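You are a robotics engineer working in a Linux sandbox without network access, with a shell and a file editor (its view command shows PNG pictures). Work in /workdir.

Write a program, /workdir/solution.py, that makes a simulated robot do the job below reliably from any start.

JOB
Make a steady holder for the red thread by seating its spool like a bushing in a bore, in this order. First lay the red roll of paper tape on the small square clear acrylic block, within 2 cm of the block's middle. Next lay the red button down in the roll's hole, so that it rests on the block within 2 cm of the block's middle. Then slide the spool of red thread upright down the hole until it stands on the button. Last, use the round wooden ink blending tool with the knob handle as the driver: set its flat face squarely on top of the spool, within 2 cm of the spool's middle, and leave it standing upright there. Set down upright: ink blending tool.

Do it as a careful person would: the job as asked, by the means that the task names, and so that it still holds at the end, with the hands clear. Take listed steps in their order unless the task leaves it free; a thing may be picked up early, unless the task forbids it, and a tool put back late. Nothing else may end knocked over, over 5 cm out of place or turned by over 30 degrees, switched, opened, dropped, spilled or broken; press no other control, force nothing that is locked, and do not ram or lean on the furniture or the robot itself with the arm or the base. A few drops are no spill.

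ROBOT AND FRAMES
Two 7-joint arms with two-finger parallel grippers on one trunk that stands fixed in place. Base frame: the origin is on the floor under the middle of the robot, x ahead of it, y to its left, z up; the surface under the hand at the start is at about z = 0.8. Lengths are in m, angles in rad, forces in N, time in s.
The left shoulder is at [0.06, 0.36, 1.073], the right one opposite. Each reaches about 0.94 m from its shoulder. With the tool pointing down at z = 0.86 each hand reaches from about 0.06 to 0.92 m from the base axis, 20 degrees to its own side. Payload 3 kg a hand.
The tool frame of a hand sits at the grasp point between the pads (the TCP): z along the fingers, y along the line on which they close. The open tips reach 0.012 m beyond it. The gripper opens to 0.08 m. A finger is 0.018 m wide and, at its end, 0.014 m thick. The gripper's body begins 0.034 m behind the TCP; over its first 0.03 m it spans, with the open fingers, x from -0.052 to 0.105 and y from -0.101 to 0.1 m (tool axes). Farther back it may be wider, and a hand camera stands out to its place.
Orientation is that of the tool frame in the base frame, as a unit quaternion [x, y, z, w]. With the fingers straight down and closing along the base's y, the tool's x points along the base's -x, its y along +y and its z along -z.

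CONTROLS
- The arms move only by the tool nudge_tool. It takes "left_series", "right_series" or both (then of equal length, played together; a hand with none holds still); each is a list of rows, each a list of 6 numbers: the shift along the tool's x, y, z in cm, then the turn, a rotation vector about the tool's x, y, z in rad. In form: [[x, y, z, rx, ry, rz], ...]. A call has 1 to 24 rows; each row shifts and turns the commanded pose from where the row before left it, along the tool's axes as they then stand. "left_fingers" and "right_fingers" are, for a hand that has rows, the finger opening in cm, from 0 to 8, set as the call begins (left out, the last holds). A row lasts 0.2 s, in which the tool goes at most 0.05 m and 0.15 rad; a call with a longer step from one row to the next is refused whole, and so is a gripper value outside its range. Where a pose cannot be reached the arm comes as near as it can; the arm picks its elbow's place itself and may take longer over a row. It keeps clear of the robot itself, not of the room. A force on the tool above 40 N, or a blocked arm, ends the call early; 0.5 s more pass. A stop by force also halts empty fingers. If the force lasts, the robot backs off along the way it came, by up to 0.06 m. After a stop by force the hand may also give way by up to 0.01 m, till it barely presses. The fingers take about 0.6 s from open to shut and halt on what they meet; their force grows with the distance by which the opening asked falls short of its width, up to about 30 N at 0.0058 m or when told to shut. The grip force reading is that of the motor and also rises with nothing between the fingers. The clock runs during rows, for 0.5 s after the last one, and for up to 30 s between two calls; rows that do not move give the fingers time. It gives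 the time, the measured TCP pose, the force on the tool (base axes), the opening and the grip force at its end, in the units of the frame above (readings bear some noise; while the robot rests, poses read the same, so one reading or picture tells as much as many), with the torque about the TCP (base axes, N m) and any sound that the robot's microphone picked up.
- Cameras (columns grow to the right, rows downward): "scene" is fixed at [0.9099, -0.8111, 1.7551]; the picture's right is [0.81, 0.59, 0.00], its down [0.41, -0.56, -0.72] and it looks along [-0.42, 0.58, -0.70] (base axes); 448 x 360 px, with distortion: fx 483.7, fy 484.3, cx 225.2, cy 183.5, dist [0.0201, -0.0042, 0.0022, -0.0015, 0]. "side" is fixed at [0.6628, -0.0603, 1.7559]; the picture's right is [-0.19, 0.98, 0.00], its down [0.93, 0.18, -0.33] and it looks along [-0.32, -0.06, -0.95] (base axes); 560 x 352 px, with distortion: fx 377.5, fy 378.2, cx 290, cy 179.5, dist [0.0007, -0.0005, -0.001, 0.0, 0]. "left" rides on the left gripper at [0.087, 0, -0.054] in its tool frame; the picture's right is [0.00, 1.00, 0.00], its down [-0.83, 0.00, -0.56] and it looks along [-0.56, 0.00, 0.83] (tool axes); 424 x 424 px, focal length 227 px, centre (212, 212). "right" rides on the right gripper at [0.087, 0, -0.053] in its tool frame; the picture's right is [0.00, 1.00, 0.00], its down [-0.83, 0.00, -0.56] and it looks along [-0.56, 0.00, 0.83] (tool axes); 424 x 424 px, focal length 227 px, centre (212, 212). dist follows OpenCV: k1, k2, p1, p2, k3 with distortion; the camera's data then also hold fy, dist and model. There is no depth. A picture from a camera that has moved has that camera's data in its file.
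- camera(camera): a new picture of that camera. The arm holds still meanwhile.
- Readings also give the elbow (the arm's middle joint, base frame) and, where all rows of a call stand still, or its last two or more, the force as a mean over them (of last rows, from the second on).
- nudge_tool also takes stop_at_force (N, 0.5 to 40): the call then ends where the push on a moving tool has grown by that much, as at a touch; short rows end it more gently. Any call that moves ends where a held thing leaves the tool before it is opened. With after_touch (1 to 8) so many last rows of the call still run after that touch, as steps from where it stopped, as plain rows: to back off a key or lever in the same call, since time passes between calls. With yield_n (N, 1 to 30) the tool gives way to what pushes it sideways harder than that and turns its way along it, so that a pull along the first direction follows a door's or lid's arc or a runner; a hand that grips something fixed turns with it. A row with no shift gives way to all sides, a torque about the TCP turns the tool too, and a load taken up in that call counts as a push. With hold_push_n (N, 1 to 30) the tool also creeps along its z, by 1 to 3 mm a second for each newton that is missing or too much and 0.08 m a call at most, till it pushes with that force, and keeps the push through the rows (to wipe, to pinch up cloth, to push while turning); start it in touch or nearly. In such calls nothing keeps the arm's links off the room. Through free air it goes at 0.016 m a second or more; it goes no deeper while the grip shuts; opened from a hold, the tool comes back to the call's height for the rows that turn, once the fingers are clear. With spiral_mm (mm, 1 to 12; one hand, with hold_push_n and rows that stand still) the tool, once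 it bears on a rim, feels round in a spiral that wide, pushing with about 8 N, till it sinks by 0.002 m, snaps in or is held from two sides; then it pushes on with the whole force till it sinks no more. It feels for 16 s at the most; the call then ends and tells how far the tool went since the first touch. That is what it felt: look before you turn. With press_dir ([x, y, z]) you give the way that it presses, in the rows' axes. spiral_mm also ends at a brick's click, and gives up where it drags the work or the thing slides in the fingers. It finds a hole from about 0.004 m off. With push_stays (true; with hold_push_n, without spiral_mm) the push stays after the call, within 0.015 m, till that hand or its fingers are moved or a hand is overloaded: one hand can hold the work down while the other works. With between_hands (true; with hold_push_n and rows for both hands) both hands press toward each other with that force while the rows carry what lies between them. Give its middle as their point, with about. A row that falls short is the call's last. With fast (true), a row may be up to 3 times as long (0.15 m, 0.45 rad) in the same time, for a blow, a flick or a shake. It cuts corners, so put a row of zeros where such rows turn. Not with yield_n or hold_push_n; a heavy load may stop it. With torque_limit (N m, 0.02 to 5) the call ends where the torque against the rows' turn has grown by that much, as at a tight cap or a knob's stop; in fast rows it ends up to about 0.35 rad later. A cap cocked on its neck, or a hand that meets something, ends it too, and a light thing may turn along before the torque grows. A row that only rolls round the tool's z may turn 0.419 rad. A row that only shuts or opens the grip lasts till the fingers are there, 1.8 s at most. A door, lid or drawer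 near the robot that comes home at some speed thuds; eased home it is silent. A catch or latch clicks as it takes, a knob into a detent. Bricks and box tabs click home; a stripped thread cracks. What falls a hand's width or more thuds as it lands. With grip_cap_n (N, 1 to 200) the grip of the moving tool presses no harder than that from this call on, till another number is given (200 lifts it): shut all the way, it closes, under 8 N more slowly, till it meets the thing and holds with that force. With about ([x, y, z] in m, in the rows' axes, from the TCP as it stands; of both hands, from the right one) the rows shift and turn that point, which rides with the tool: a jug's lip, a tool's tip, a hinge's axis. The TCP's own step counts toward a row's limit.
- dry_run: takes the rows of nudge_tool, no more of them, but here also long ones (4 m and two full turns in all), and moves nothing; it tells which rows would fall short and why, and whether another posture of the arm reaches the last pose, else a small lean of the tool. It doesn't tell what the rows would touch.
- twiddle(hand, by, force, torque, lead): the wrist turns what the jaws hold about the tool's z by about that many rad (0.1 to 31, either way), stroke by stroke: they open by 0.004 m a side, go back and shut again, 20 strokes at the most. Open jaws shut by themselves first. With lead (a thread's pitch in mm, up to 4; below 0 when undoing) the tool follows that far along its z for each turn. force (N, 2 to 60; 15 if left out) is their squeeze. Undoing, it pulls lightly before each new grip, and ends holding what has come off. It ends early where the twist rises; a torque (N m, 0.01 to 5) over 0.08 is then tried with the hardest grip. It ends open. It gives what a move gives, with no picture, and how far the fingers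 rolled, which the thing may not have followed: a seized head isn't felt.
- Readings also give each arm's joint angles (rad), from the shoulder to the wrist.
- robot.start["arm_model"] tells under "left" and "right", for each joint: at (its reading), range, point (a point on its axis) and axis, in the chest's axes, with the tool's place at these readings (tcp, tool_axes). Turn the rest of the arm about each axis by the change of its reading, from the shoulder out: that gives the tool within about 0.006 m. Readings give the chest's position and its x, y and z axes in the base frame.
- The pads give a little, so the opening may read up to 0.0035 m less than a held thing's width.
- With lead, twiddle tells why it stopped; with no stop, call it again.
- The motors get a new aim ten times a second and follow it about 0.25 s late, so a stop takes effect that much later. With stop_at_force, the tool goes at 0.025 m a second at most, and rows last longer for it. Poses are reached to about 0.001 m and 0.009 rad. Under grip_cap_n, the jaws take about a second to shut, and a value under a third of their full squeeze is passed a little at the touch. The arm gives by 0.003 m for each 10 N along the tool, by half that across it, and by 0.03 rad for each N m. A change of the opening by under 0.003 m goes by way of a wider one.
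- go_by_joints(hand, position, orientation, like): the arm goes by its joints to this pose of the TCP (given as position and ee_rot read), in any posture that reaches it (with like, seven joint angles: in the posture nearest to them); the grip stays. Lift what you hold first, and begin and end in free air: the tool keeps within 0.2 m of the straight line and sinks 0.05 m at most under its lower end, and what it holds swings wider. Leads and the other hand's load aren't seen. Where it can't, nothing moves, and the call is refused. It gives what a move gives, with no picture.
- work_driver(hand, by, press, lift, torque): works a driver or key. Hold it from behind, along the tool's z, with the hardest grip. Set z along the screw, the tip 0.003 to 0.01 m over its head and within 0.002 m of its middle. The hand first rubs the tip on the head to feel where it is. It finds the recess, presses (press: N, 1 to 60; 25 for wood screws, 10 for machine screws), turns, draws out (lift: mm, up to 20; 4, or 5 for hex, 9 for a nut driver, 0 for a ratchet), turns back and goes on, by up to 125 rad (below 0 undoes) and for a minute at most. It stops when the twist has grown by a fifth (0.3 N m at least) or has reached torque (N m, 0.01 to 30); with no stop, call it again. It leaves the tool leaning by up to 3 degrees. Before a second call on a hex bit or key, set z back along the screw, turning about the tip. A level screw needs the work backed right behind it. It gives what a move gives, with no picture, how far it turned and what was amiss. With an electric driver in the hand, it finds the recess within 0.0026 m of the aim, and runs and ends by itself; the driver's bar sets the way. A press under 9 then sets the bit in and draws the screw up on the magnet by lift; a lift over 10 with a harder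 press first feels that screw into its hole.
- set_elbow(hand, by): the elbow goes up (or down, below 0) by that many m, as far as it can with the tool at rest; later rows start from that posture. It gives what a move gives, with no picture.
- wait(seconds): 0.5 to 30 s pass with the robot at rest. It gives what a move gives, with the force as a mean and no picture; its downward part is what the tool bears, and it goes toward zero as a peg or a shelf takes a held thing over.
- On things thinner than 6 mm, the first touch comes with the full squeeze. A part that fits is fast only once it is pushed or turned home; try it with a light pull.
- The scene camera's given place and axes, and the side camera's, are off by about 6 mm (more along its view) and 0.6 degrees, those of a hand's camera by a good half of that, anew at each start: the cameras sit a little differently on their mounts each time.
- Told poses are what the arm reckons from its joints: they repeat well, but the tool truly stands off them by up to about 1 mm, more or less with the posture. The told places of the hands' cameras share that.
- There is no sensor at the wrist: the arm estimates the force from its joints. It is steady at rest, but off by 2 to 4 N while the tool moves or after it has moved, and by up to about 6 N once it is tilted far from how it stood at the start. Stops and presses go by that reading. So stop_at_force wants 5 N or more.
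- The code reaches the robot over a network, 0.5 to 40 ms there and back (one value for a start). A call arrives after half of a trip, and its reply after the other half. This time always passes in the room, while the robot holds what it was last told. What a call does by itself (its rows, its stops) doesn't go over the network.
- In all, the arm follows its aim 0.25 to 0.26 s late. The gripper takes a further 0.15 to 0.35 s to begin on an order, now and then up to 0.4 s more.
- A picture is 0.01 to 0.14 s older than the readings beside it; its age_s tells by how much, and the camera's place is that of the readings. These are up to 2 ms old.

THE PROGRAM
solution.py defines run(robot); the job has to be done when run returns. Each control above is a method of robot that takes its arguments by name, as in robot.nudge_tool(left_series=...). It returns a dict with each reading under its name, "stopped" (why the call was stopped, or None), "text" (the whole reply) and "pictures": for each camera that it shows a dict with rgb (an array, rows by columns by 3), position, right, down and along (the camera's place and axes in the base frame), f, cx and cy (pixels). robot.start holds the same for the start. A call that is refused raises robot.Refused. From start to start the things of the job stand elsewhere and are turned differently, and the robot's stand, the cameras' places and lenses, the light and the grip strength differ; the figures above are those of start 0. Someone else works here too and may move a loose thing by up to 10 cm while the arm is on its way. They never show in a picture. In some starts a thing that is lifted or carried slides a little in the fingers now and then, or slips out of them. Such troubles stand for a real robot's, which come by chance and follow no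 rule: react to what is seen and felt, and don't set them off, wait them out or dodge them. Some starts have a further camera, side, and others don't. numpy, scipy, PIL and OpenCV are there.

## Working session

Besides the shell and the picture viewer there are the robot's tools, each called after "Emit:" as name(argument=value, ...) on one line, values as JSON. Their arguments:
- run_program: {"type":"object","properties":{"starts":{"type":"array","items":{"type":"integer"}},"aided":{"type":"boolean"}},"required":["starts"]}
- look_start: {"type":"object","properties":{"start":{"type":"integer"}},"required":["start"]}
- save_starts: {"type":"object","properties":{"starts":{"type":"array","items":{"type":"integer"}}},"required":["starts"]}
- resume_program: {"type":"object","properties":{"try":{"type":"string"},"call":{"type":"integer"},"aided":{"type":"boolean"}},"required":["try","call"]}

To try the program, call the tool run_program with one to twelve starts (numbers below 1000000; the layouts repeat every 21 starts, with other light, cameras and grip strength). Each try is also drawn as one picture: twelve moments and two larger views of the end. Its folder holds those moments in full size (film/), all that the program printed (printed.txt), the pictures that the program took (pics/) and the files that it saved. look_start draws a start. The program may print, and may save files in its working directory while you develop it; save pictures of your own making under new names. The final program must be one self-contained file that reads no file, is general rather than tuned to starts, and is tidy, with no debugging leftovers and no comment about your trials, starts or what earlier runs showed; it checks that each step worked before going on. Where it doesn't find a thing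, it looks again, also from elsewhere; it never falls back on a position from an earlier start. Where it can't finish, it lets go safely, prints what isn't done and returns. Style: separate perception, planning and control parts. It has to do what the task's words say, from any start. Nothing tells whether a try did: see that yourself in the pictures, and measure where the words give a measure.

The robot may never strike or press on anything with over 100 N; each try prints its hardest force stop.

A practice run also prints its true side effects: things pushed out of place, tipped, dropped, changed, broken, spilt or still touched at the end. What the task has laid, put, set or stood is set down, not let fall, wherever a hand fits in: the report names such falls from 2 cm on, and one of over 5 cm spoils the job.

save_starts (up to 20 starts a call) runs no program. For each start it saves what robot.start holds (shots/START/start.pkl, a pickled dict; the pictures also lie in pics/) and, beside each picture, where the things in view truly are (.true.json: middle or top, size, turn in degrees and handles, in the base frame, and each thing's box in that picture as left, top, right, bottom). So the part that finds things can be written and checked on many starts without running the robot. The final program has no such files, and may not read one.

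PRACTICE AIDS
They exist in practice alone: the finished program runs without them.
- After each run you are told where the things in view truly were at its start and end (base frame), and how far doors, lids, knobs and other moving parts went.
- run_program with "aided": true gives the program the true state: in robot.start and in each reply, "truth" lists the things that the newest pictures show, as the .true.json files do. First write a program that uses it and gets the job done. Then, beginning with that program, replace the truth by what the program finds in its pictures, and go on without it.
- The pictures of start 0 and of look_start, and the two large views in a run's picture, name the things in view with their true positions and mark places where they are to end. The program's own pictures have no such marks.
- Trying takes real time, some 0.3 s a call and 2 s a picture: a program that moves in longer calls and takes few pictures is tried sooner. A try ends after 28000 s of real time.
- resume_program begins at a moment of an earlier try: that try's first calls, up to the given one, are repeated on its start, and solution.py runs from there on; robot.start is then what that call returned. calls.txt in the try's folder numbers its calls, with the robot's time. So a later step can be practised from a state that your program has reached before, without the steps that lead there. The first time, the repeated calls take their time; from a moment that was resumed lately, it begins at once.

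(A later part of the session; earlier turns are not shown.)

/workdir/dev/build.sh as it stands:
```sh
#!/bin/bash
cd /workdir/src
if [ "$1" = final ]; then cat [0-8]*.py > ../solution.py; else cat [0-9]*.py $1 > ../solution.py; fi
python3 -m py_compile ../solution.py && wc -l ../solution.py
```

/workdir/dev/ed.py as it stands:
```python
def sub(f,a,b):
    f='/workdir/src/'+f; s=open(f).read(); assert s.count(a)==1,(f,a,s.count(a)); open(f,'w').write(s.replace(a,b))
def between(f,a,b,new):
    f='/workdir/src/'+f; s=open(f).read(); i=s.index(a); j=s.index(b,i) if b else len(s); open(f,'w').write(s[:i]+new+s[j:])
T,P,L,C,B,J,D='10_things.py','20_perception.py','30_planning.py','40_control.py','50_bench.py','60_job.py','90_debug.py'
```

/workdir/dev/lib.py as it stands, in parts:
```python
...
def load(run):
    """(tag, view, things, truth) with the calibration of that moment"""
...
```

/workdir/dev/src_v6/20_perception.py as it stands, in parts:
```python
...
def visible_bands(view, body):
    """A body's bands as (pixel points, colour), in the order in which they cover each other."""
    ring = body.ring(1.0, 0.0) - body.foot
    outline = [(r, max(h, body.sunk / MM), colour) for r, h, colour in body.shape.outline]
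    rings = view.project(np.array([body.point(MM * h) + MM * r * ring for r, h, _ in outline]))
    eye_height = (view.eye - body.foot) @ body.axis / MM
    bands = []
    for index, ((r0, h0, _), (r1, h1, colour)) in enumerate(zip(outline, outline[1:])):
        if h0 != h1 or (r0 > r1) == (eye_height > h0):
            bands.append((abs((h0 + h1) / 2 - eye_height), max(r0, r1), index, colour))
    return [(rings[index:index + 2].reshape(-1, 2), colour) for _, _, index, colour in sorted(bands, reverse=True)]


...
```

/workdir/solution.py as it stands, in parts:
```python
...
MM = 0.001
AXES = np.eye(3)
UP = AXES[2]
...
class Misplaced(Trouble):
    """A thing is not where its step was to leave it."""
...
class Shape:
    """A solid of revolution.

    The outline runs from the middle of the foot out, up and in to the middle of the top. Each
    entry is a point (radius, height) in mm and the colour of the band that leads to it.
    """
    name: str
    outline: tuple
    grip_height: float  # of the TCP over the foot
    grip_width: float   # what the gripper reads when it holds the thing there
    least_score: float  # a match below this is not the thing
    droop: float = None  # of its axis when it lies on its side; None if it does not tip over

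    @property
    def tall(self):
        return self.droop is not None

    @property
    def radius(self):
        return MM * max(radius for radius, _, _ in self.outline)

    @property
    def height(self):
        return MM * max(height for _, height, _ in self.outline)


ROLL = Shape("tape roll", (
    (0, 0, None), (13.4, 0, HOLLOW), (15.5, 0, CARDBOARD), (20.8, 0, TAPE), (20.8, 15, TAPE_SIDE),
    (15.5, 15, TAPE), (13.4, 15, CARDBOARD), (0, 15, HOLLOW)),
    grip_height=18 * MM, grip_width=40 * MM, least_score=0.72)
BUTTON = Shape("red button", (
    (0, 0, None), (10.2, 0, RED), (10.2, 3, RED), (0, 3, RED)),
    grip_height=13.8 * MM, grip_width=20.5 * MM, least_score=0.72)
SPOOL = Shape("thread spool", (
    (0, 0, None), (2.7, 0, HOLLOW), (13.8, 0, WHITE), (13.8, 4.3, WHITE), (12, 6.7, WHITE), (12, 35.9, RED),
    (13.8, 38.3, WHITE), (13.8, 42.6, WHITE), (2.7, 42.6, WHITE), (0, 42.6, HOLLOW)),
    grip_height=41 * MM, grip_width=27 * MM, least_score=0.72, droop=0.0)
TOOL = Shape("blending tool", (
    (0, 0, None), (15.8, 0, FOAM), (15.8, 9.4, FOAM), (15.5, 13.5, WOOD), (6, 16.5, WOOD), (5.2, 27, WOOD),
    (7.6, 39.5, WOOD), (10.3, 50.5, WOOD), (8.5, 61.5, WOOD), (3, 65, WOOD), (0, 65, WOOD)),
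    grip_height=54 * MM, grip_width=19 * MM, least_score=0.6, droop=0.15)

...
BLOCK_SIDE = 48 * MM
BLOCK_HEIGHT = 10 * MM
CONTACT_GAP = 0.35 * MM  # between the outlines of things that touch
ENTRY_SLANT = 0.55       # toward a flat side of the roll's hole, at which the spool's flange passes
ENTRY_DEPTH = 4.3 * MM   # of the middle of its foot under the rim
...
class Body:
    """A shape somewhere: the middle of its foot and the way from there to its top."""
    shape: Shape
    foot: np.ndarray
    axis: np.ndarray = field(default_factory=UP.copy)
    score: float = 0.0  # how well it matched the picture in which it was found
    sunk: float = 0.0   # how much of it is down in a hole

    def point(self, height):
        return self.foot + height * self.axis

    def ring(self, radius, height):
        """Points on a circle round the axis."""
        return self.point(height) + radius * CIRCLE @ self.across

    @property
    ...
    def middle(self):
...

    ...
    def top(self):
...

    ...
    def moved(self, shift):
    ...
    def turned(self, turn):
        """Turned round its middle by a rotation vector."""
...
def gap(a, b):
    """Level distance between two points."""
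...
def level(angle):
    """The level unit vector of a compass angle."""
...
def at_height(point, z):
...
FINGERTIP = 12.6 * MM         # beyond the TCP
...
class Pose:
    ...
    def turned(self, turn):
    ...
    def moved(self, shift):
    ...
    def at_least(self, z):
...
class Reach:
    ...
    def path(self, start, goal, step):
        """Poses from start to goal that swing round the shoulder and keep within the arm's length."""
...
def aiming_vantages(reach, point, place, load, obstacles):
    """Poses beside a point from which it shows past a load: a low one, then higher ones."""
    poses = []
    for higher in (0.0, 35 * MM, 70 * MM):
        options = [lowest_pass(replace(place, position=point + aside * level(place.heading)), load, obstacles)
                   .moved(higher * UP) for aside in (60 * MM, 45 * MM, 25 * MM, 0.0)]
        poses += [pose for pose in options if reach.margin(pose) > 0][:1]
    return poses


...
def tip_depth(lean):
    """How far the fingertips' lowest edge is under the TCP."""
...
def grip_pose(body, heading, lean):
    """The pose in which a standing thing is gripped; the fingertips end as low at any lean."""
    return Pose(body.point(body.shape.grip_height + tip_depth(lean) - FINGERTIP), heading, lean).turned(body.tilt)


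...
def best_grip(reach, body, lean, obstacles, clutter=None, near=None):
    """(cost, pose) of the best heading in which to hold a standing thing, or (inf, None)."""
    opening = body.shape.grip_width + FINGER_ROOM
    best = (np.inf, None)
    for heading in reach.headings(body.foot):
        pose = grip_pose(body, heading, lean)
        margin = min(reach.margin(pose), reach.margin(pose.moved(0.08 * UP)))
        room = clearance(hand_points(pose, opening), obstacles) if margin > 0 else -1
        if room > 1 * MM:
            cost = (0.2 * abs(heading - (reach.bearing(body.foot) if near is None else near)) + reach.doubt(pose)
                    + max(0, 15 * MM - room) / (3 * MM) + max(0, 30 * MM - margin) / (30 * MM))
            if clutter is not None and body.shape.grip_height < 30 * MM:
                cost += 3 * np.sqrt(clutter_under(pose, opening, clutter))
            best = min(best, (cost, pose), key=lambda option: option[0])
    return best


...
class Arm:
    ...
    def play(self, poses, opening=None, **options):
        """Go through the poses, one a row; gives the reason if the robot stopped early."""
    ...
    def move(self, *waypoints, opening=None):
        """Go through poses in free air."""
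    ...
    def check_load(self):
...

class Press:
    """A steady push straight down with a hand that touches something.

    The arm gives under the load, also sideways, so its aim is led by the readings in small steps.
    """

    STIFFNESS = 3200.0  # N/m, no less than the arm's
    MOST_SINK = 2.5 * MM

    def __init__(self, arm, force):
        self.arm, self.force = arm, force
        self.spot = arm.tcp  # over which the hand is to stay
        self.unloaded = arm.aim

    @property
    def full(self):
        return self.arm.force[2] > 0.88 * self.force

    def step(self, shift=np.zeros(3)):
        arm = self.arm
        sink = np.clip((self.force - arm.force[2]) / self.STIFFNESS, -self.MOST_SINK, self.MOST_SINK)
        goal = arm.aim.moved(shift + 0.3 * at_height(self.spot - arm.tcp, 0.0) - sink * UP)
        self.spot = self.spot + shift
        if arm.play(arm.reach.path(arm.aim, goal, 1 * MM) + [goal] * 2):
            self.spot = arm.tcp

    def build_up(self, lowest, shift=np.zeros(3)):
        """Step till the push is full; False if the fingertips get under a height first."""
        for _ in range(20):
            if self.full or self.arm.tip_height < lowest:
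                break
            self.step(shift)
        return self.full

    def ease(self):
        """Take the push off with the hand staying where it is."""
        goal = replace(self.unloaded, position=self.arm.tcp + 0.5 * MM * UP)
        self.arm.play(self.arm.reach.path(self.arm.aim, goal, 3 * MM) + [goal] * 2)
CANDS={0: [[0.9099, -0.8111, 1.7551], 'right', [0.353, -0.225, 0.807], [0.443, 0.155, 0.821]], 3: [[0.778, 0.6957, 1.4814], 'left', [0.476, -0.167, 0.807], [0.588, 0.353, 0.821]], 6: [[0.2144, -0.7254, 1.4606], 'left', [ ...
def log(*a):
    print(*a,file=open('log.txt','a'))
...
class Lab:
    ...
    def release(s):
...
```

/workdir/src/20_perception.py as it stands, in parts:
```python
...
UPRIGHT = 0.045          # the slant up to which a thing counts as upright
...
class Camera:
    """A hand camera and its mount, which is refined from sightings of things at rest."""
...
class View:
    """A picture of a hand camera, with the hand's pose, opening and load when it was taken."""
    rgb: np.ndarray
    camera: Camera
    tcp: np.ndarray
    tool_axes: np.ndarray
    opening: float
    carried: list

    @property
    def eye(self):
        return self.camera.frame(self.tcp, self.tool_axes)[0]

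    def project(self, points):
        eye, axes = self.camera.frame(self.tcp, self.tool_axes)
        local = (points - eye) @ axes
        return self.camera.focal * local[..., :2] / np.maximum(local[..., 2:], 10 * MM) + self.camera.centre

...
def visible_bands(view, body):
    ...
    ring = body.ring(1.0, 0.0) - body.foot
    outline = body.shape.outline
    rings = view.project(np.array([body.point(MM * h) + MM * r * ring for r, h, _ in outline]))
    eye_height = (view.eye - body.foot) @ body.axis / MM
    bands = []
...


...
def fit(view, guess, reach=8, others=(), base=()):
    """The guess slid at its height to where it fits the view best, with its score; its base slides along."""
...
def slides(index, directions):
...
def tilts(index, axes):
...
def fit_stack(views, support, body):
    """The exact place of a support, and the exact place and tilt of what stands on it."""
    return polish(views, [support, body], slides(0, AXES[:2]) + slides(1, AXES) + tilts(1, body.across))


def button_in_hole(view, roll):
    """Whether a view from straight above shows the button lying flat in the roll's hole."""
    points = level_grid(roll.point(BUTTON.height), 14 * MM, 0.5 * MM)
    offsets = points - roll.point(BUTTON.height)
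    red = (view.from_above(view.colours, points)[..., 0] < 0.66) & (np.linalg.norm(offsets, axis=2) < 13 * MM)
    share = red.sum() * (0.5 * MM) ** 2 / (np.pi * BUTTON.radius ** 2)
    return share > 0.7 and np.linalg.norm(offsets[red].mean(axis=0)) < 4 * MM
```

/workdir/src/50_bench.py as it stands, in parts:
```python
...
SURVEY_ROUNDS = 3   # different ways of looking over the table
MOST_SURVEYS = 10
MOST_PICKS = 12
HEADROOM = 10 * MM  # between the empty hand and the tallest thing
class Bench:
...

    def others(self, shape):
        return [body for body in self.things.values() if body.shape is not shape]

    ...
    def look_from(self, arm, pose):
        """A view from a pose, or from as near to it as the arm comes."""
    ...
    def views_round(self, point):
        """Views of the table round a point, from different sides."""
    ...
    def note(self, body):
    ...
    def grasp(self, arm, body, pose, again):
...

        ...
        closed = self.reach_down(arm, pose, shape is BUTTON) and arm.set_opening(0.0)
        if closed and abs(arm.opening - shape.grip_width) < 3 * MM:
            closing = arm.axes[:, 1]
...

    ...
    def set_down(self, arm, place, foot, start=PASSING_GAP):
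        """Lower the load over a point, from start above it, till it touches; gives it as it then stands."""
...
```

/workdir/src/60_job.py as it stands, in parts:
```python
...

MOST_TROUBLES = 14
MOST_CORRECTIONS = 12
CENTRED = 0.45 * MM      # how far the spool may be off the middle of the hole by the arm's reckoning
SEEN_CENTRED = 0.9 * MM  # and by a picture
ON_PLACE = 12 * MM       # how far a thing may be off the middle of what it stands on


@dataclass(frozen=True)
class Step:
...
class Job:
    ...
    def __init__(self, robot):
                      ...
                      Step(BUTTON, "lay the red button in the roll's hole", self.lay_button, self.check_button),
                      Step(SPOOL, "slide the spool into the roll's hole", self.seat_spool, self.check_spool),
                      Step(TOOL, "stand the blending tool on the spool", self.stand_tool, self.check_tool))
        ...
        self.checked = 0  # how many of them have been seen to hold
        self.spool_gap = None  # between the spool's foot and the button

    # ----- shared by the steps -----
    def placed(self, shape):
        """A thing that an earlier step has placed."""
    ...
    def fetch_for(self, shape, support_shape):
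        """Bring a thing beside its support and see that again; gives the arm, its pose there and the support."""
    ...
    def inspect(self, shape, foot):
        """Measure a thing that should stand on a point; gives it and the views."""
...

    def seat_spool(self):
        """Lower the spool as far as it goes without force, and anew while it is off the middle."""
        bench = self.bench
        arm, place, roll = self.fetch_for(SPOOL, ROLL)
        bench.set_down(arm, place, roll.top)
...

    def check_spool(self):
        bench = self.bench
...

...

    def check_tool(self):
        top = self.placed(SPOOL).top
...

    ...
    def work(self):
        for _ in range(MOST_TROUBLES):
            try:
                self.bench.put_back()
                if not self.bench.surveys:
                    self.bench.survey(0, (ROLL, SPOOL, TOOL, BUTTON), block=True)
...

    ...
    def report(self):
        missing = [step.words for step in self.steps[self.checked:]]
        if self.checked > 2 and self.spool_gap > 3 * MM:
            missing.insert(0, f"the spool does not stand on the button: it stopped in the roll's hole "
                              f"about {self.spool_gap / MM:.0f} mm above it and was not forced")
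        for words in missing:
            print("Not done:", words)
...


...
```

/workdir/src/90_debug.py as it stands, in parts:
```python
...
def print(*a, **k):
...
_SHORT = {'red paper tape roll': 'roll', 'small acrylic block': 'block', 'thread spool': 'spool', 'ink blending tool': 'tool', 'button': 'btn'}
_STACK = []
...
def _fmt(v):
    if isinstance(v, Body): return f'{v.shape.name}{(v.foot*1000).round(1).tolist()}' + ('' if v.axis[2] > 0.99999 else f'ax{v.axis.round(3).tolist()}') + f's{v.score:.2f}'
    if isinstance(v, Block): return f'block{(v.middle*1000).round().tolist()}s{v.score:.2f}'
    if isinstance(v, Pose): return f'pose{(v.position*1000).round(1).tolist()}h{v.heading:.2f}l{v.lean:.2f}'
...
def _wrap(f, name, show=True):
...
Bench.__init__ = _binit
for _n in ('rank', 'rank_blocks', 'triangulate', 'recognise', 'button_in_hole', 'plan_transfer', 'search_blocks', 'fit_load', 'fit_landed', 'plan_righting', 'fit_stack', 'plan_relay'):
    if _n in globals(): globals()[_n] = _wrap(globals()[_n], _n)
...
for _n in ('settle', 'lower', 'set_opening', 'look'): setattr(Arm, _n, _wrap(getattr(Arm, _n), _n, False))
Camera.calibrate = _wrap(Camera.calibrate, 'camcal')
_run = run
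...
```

```bash
cd /workdir/dev; python3 - <<'EOF'
from ed import *
sub(T,'''    droop: float = None  # of its axis when it lies on its side; None if it does not tip over

''','''    droop: float = None  # of its axis when it lies on its side; None if it does not tip over
    neck: tuple = None   # grip height and width under a knob, which then bears against the palm in a push

    @property
    def standing_grip(self):
        return self.neck or (self.grip_height, self.grip_width)

''')
sub(T,'least_score=0.6, droop=0.15)','least_score=0.6, droop=0.15, neck=(34 * MM, 14.5 * MM))')
sub(T,'''BLOCK_HEIGHT = 10 * MM
''','''BLOCK_HEIGHT = 10 * MM
SEAT_DEPTH = ROLL.height - BUTTON.height - 0.5 * MM  # of the spool in the roll when it stands on the button
''')
sub(T,'''    score: float = 0.0  # how well it matched the picture in which it was found
''','''    score: float = 0.0  # how well it matched the picture in which it was found
    sunk: float = 0.0   # how much of it is down in a hole
''')
sub(P,"    outline = body.shape.outline\n","    outline = [(r, max(h, body.sunk / MM), colour) for r, h, colour in body.shape.outline]\n")
sub(P,'''slides(1, AXES) + tilts(1, body.across))
''','''slides(1, AXES) + tilts(1, body.across))


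def fit_sunk(view, roll, others):
    """The roll, which may have slid, and the upright spool in its hole at the depth that fits a view best."""
    guesses = (Body(SPOOL, roll.top - depth * UP, sunk=depth) for depth in SEAT_DEPTH * np.arange(11) / 9)
    spool = max((fit(view, guess, 14, others, [roll]) for guess in guesses), key=lambda found: found.score)
    return replace(roll, foot=at_height(spool.foot, roll.foot[2])), fit(view, spool, 2, others)
''')
sub(L,"body.point(body.shape.grip_height + tip_depth(lean) - FINGERTIP), heading, lean).turned(body.tilt)","body.point(height), heading, lean).turned(body.tilt)")
sub(L,'''the fingertips end as low at any lean."""
''','''the fingertips end as low at any lean."""
    height = body.shape.standing_grip[0] + tip_depth(lean) - FINGERTIP
''')
sub(L,"body.shape.grip_height < 30 * MM","body.shape.standing_grip[0] < 36 * MM")
sub(L,'''                   .moved(higher * UP) for aside''','''                   .at_least(point[2] + 12 * MM).moved(higher * UP) for aside''')
sub(C,'''    @property
    def wound_up(self):''','''    @property
    def force(self):
        return np.array(self.readings[self.side + "_contact_force"])

    @property
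    def wound_up(self):''')
open('/workdir/src/'+C,'a').write('''

class Press:
    """Drives a tight part down its hole with a held tool whose face touches the part's top.

    The arm gives under the load, also sideways, so its aim is led by the readings in small steps.
    A part that sticks is rocked round its foot, which walks it down one edge at a time.
    """

    FORCE = 34.0
    MOST_SIDE_FORCE = 16.0
    STIFFNESS = 2900.0    # N/m, of the arm and the work together
    MOST_SINK = 3 * MM    # per step
    ROCK_STEP = 0.035
    SLACK = 12 * MM       # the most that the tool can slide in the fingers and the work can give

    def __init__(self, arm, foot, depth):
        self.arm, self.depth = arm, depth
        self.square = arm.aim
        self.pivot = (foot - arm.tcp) @ arm.axes
        self.start = self.foot

    @property
    def foot(self):
        return self.arm.tcp + self.arm.axes @ self.pivot

    @property
    def travel(self):
        return self.start[2] - self.foot[2]

    def aim_at(self, foot, tilt, step):
        pose = self.square.turned(tilt)
        pose = replace(pose, position=foot - pose.axes @ self.pivot)
        self.arm.play(self.arm.reach.path(self.arm.aim, pose, step) + [pose] * 2)

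    def step(self, tilt=np.zeros(3)):
        """Bring the push nearer to the full force; gives how far the hand went down."""
        arm, before = self.arm, self.travel
        sink = np.clip((self.FORCE - arm.force[2]) / self.STIFFNESS, -self.MOST_SINK, self.MOST_SINK)
        drift = at_height(self.foot - self.start, 0.0)
        self.aim_at(arm.aim.position + arm.aim.axes @ self.pivot - 0.4 * drift - sink * UP, tilt, 1 * MM)
        arm.check_load()
        if self.travel > self.depth + self.SLACK or np.hypot(*arm.force[:2]) > self.MOST_SIDE_FORCE:
            raise Misplaced(SPOOL, "gave way sideways under the tool")
        return self.travel - before

    def push(self):
        """Push squarely till the part stands still under the full force."""
        for _ in range(16):
            full = self.arm.force[2] > 0.88 * self.FORCE
            if self.step() < 0.3 * MM and full:
                break

    def rock(self, way, most_steps):
        """Lean toward a compass angle till the part gives, and come back."""
        turn, before = self.ROCK_STEP * np.cross(UP, level(way)), self.travel
        for count in range(1, most_steps + 1):
            self.step(count * turn)
            if self.travel > before + 2.5 * MM:
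                break
        for back in reversed(range(count)):
            self.step(back * turn)

    def drive(self):
        """Push and rock till the part is down and goes no farther, then take the push off."""
        try:
            self.push()
            for round_ in range(6):
                before = self.travel
                down = before > self.depth - 1 * MM
                self.rock(self.square.heading + (round_ + 1) * np.pi / 2, 1 if down else min(4 + round_, 6))
                self.push()
                if down and self.travel < before + 0.5 * MM:
                    break
        finally:
            self.aim_at(self.foot + 0.5 * MM * UP, np.zeros(3), 3 * MM)
''')
sub(B,'''        if closed and abs(arm.opening - shape.grip_width) < 3 * MM:''','''        width = shape.grip_width if body.lying else shape.standing_grip[1]
        if closed and abs(arm.opening - width) < 3 * MM:''')
sub(B,"MOST_SURVEYS = 10\nMOST_PICKS = 12","MOST_SURVEYS = 8\nMOST_PICKS = 10")
sub(J,'''MOST_TROUBLES = 14
MOST_CORRECTIONS = 12
''','''MOST_TROUBLES = 12
MOST_TIME = 800.0        # s, after which no step is begun anew
MOST_CORRECTIONS = 12
MOST_DRIVES = 3
''')
sub(J,'''ON_PLACE = 12 * MM       # how far a thing may be off the middle of what it stands on
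''','''ON_PLACE = 12 * MM       # how far a thing may be off the middle of what it stands on
WEDGED = 3.5 * MM        # the depth from which the spool is fast in the roll
SEATED = SEAT_DEPTH - 2 * MM  # the depth from which a picture shows it on the button
''')
sub(J,'''"slide the spool into the roll's hole", self.seat_spool, self.check_spool),''','''"stand the spool in the roll's hole", self.start_spool, self.check_spool),''')
sub(J,'''        self.spool_gap = None  # between the spool's foot and the button
''','''        self.driven = False  # whether the spool has been pushed since it was set in the roll
        self.depth = 0.0     # of the spool in the roll, as last seen
''')
sub(J,'''    def seat_spool(self):
        """Lower the spool as far as it goes without force, and anew while it is off the middle."""
        bench = self.bench
''','''    def start_spool(self):
        """Lower the spool into the mouth of the hole, and anew while it is off the middle.

        It is a tight fit, so the rest of the way is left to the driver.
        """
        bench = self.bench
        self.driven, self.depth = False, 0.0
''')
between(J,'    def check_spool(self):','    def check_tool(self):','''    def gauge_spool(self, views):
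        """Note how deep the spool stands in the roll, by the first view that shows it there."""
        bench = self.bench
        for view in views:
            roll, spool = fit_sunk(view, self.placed(ROLL), bench.others(SPOOL))
            if spool.score >= SPOOL.least_score:
                bench.note(roll)
                bench.note(spool)
                self.depth = spool.sunk
                return spool
        return None

    def check_spool(self):
        bench = self.bench
        if self.driven:
            self.gauge_spool(bench.views_round(self.placed(ROLL).top))
        if self.depth < WEDGED:
            spool, views = self.inspect(SPOOL, self.placed(ROLL).top)
            roll, spool = fit_stack(views, self.placed(ROLL), spool)
            bench.note(roll)
            bench.note(spool)
            if gap(spool.foot, roll.foot) > 1.2 * MM or spool.slant > UPRIGHT:
                raise Misplaced(SPOOL, "does not stand upright in the middle of the roll's hole")

    def drive_spool(self, arm, place, spool):
        """Press the spool down with the held tool, lift that off and give the spool as it is then seen."""
        self.bench.set_down(arm, place, spool.top)
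        self.driven = True
        try:
            Press(arm, spool.foot, SEAT_DEPTH - self.depth).drive()
        finally:
            arm.move(arm.aim.moved(30 * MM * UP))
        poses = [arm.aim, *aiming_vantages(arm.reach, spool.top, place, arm.load, self.bench.others(TOOL))[1:]]
        spool = self.gauge_spool(self.bench.look_from(arm, pose) for pose in poses)
        if spool is None:
            raise Misplaced(SPOOL, "does not stand in the roll after the push")
        return spool

    def stand_tool(self):
        """Drive the spool home onto the button, then leave the tool standing on it."""
        arm, place, spool = self.fetch_for(TOOL, SPOOL)
        for _ in range(MOST_DRIVES):
            if self.depth < SEATED:
                spool = self.drive_spool(arm, place, spool)
        self.bench.release(arm, self.bench.set_down(arm, place, spool.top))

''')
sub(J,'''        for _ in range(MOST_TROUBLES):
            try:''','''        for _ in range(MOST_TROUBLES):
            if self.bench.time > MOST_TIME:
                break
            try:''')
sub(B,'''    def others(self, shape):''','''    @property
    def time(self):
        return max(arm.readings["time"] for arm in self.arms.values())

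    def others(self, shape):''')
between(J,'        if self.checked > 2 and self.spool_gap','        for words in missing','''        if self.depth < SEATED:
            missing.append("drive the spool down onto the button")
''')
sub(D,"'fit_stack', 'plan_relay')","'fit_stack', 'fit_sunk')")
sub(D,"+ f's{v.score:.2f}'\n    if isinstance(v, Block)","+ f's{v.score:.2f}' + (f' sunk{v.sunk*1000:.1f}' if v.sunk else '')\n    if isinstance(v, Block)")
sub(D,"Camera.calibrate = _wrap","""for _n in ('push', 'rock', 'drive'): setattr(Press, _n, _wrap(getattr(Press, _n), _n, False))
_step = Press.step
def _pstep(s, tilt=np.zeros(3)):
    try: return _step(s, tilt)
    finally:
        tr = {_SHORT.get(t['name']): t for t in s.arm.readings.get('truth') or []}
        print('  PRESS', _STACK[-1], f'a{np.degrees(np.linalg.norm(tilt)):.0f} travel {s.travel*1000:.1f} F', s.arm.force.round().tolist(), 'w', s.arm.opening, *[(k, tr[k]['centre'], tr[k]['tilt']) for k in ('roll', 'spool', 'tool') if k in tr])
Press.step = _pstep
Camera.calibrate = _wrap""")
EOF
cd ..; sed -n '/^def rank(/,/^def slides/p' src/20_perception.py; dev/build.sh; python3 -c "
import pickle;s=pickle.load(open('shots/0/start.pkl','rb'));print(s['time'])"; python3 -m pyflakes solution.py 2>/dev/null | head; cat dev/brief.sh dev/short.sh
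```

```text
def rank(views, shape, fallen=False):
    """Likely places of a thing, the best first, judged by all the views that show them.

    A thing that has fallen may also lie on its side, or on top of something else.
    """
    def judged(lead):
        scores = [fit(view, lead, reach=5).score for view in views
                  if view.shows(lead.middle) and np.linalg.norm(lead.middle - view.eye) < 0.55]
        scores = [score for score in scores if score > 0]
        return replace(lead, score=(sum(scores) + 0.5) / (len(scores) + 1))

    leads = []
    for view, lying in product(views, (False, True) if fallen else (False,)):
        for body in search(view, shape, lying):
            ray = view.eye - body.middle
            leads += [judged(body.moved(ray * rise / ray[2])) for rise in (PERCHES if fallen else (0.0,))
                      if body.score > 0.5]
    return [lead for lead in distinct(leads) if lead.score > 0.5]


def rank_blocks(views):
    """Likely places of the clear block, the best first, judged by the best two views of each."""
    found = [search_blocks(view, view.cast(view.camera.centre, TABLE_Z), 0.35, 2 * MM) for view in views]
    leads = []
    for lead in distinct(sum(found, [])):
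        scores = sorted(max([block.score for block in blocks if gap(block.middle, lead.middle) < 20 * MM], default=0.3)
                        for blocks in found)
        leads.append(replace(lead, score=float(np.mean(scores[-2:]))))
    return [lead for lead in distinct(leads) if lead.score > 0.45]


def triangulate(views, guess, others=()):
    """The body placed in all three directions from views of different sides; None if they disagree."""
    body = align(views[0], fit(views[0], guess, 14, others), others) if guess.lying else guess
    for first in (True, False):
        fits = [fit(view, body, 14 if first else 4, others) for view in views]
        rays = [found.middle - view.eye for view, found in zip(views, fits)]
        sideways = [AXES - np.outer(ray, ray) / (ray @ ray) for ray in rays]
        middle = np.linalg.solve(sum(sideways), sum(flat @ view.eye for flat, view in zip(sideways, views)))
        score = float(np.mean([found.score for found in fits]))
        if np.linalg.norm(middle - body.middle) > 40 * MM or score < 0.3:
            return None
        body = replace(body.moved(middle - body.middle), score=score)
        if first and body.shape is not BUTTON:
            body = polish(views, [body], slides(0, AXES) + tilts(0, body.across), others)[0]
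            body = body.turned(-body.tilt) if body.slant < UPRIGHT else body
    miss = max(np.linalg.norm(flat @ (middle - view.eye)) for flat, view in zip(sideways, views))
    return body if may_rest(body) and miss < 1.5 * MM and body.score >= body.shape.least_score else None


def may_rest(body):
    """Whether a thing could stay where it seems to be: neither in the air nor half fallen."""
    highest = TABLE_Z + PERCHES[-1] + (SPOOL.height if body.shape is TOOL else 0.0)
    return body.ground < highest + 5 * MM and not 0.6 < body.slant < 1.2


def polish(views, stack, freedoms, others=()):
    """A stack of bodies moved by least squares to where its drawing matches the views best.

    Each freedom names a body by its index, and a shift and a turn of one small step.
    """
    def nudged(amounts):
        bodies = list(stack)
        for amount, (index, shift, turn) in zip(amounts, freedoms):
            bodies[index] = bodies[index].moved(amount * shift).turned(amount * turn)
        return bodies

    def misfit(amounts):
        return np.concatenate([template.misfit(nudged(amounts)) for template in templates])

    amounts = np.zeros(len(freedoms))
    for _ in range(12):
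        templates = [Template(view, nudged(amounts), others) for view in views]
        slopes = np.column_stack([misfit(amounts + step) - misfit(amounts - step) for step in np.eye(len(amounts))]) / 2
        left = misfit(amounts)
        weights = (1 + (left / 0.1) ** 2) ** -0.5
        change = np.linalg.lstsq(slopes * weights[:, None], -left * weights, rcond=None)[0].clip(-5, 5)
        amounts += 1.4 * change
        if np.abs(change).max() < 0.1:
            break
    return nudged(amounts)


def slides(index, directions):
1963 ../solution.py
0.0
#!/bin/bash
# brief.sh run [from pattern] [n]
grep -v '^    [0-9]' /workdir/runs/$1/debug.txt | grep -v -E '> (whereabouts|fetch|measure|bring|let_go|release|search_blocks|camcal|calibrate|survey|inspect|leads_in|lose|recover|put_back|plan_transfer|rank_blocks)' | cut -c1-170 | awk -v p="${2:-.}" '$0~p{f=1} f' | head -${3:-60}
#!/bin/bash
for d in /workdir/runs/$1_*; do echo "$(basename $d): $(grep -v '^cpu' $d/printed.txt | cut -c1-70 | uniq -c | tr -s ' ' | tr '\n' ';')"; done
```

```bash
cd /workdir/dev; python3 - <<'EOF'
from ed import *
between(J,'        if self.driven:\n            self.gauge_spool','    def drive_spool','''        if self.driven and self.gauge_spool(bench.views_round(self.placed(ROLL).top)) and self.depth >= WEDGED:
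            return
        self.depth = 0.0
        spool, views = self.inspect(SPOOL, self.placed(ROLL).top)
        roll, spool = fit_stack(views, self.placed(ROLL), spool)
        bench.note(roll)
        bench.note(spool)
        if gap(spool.foot, roll.foot) > 1.2 * MM or spool.slant > UPRIGHT:
            raise Misplaced(SPOOL, "does not stand upright in the middle of the roll's hole")
        self.depth = max(0.0, roll.top[2] - spool.foot[2])

''')
EOF
cd ..; dev/build.sh
```

```text
1964 ../solution.py
```

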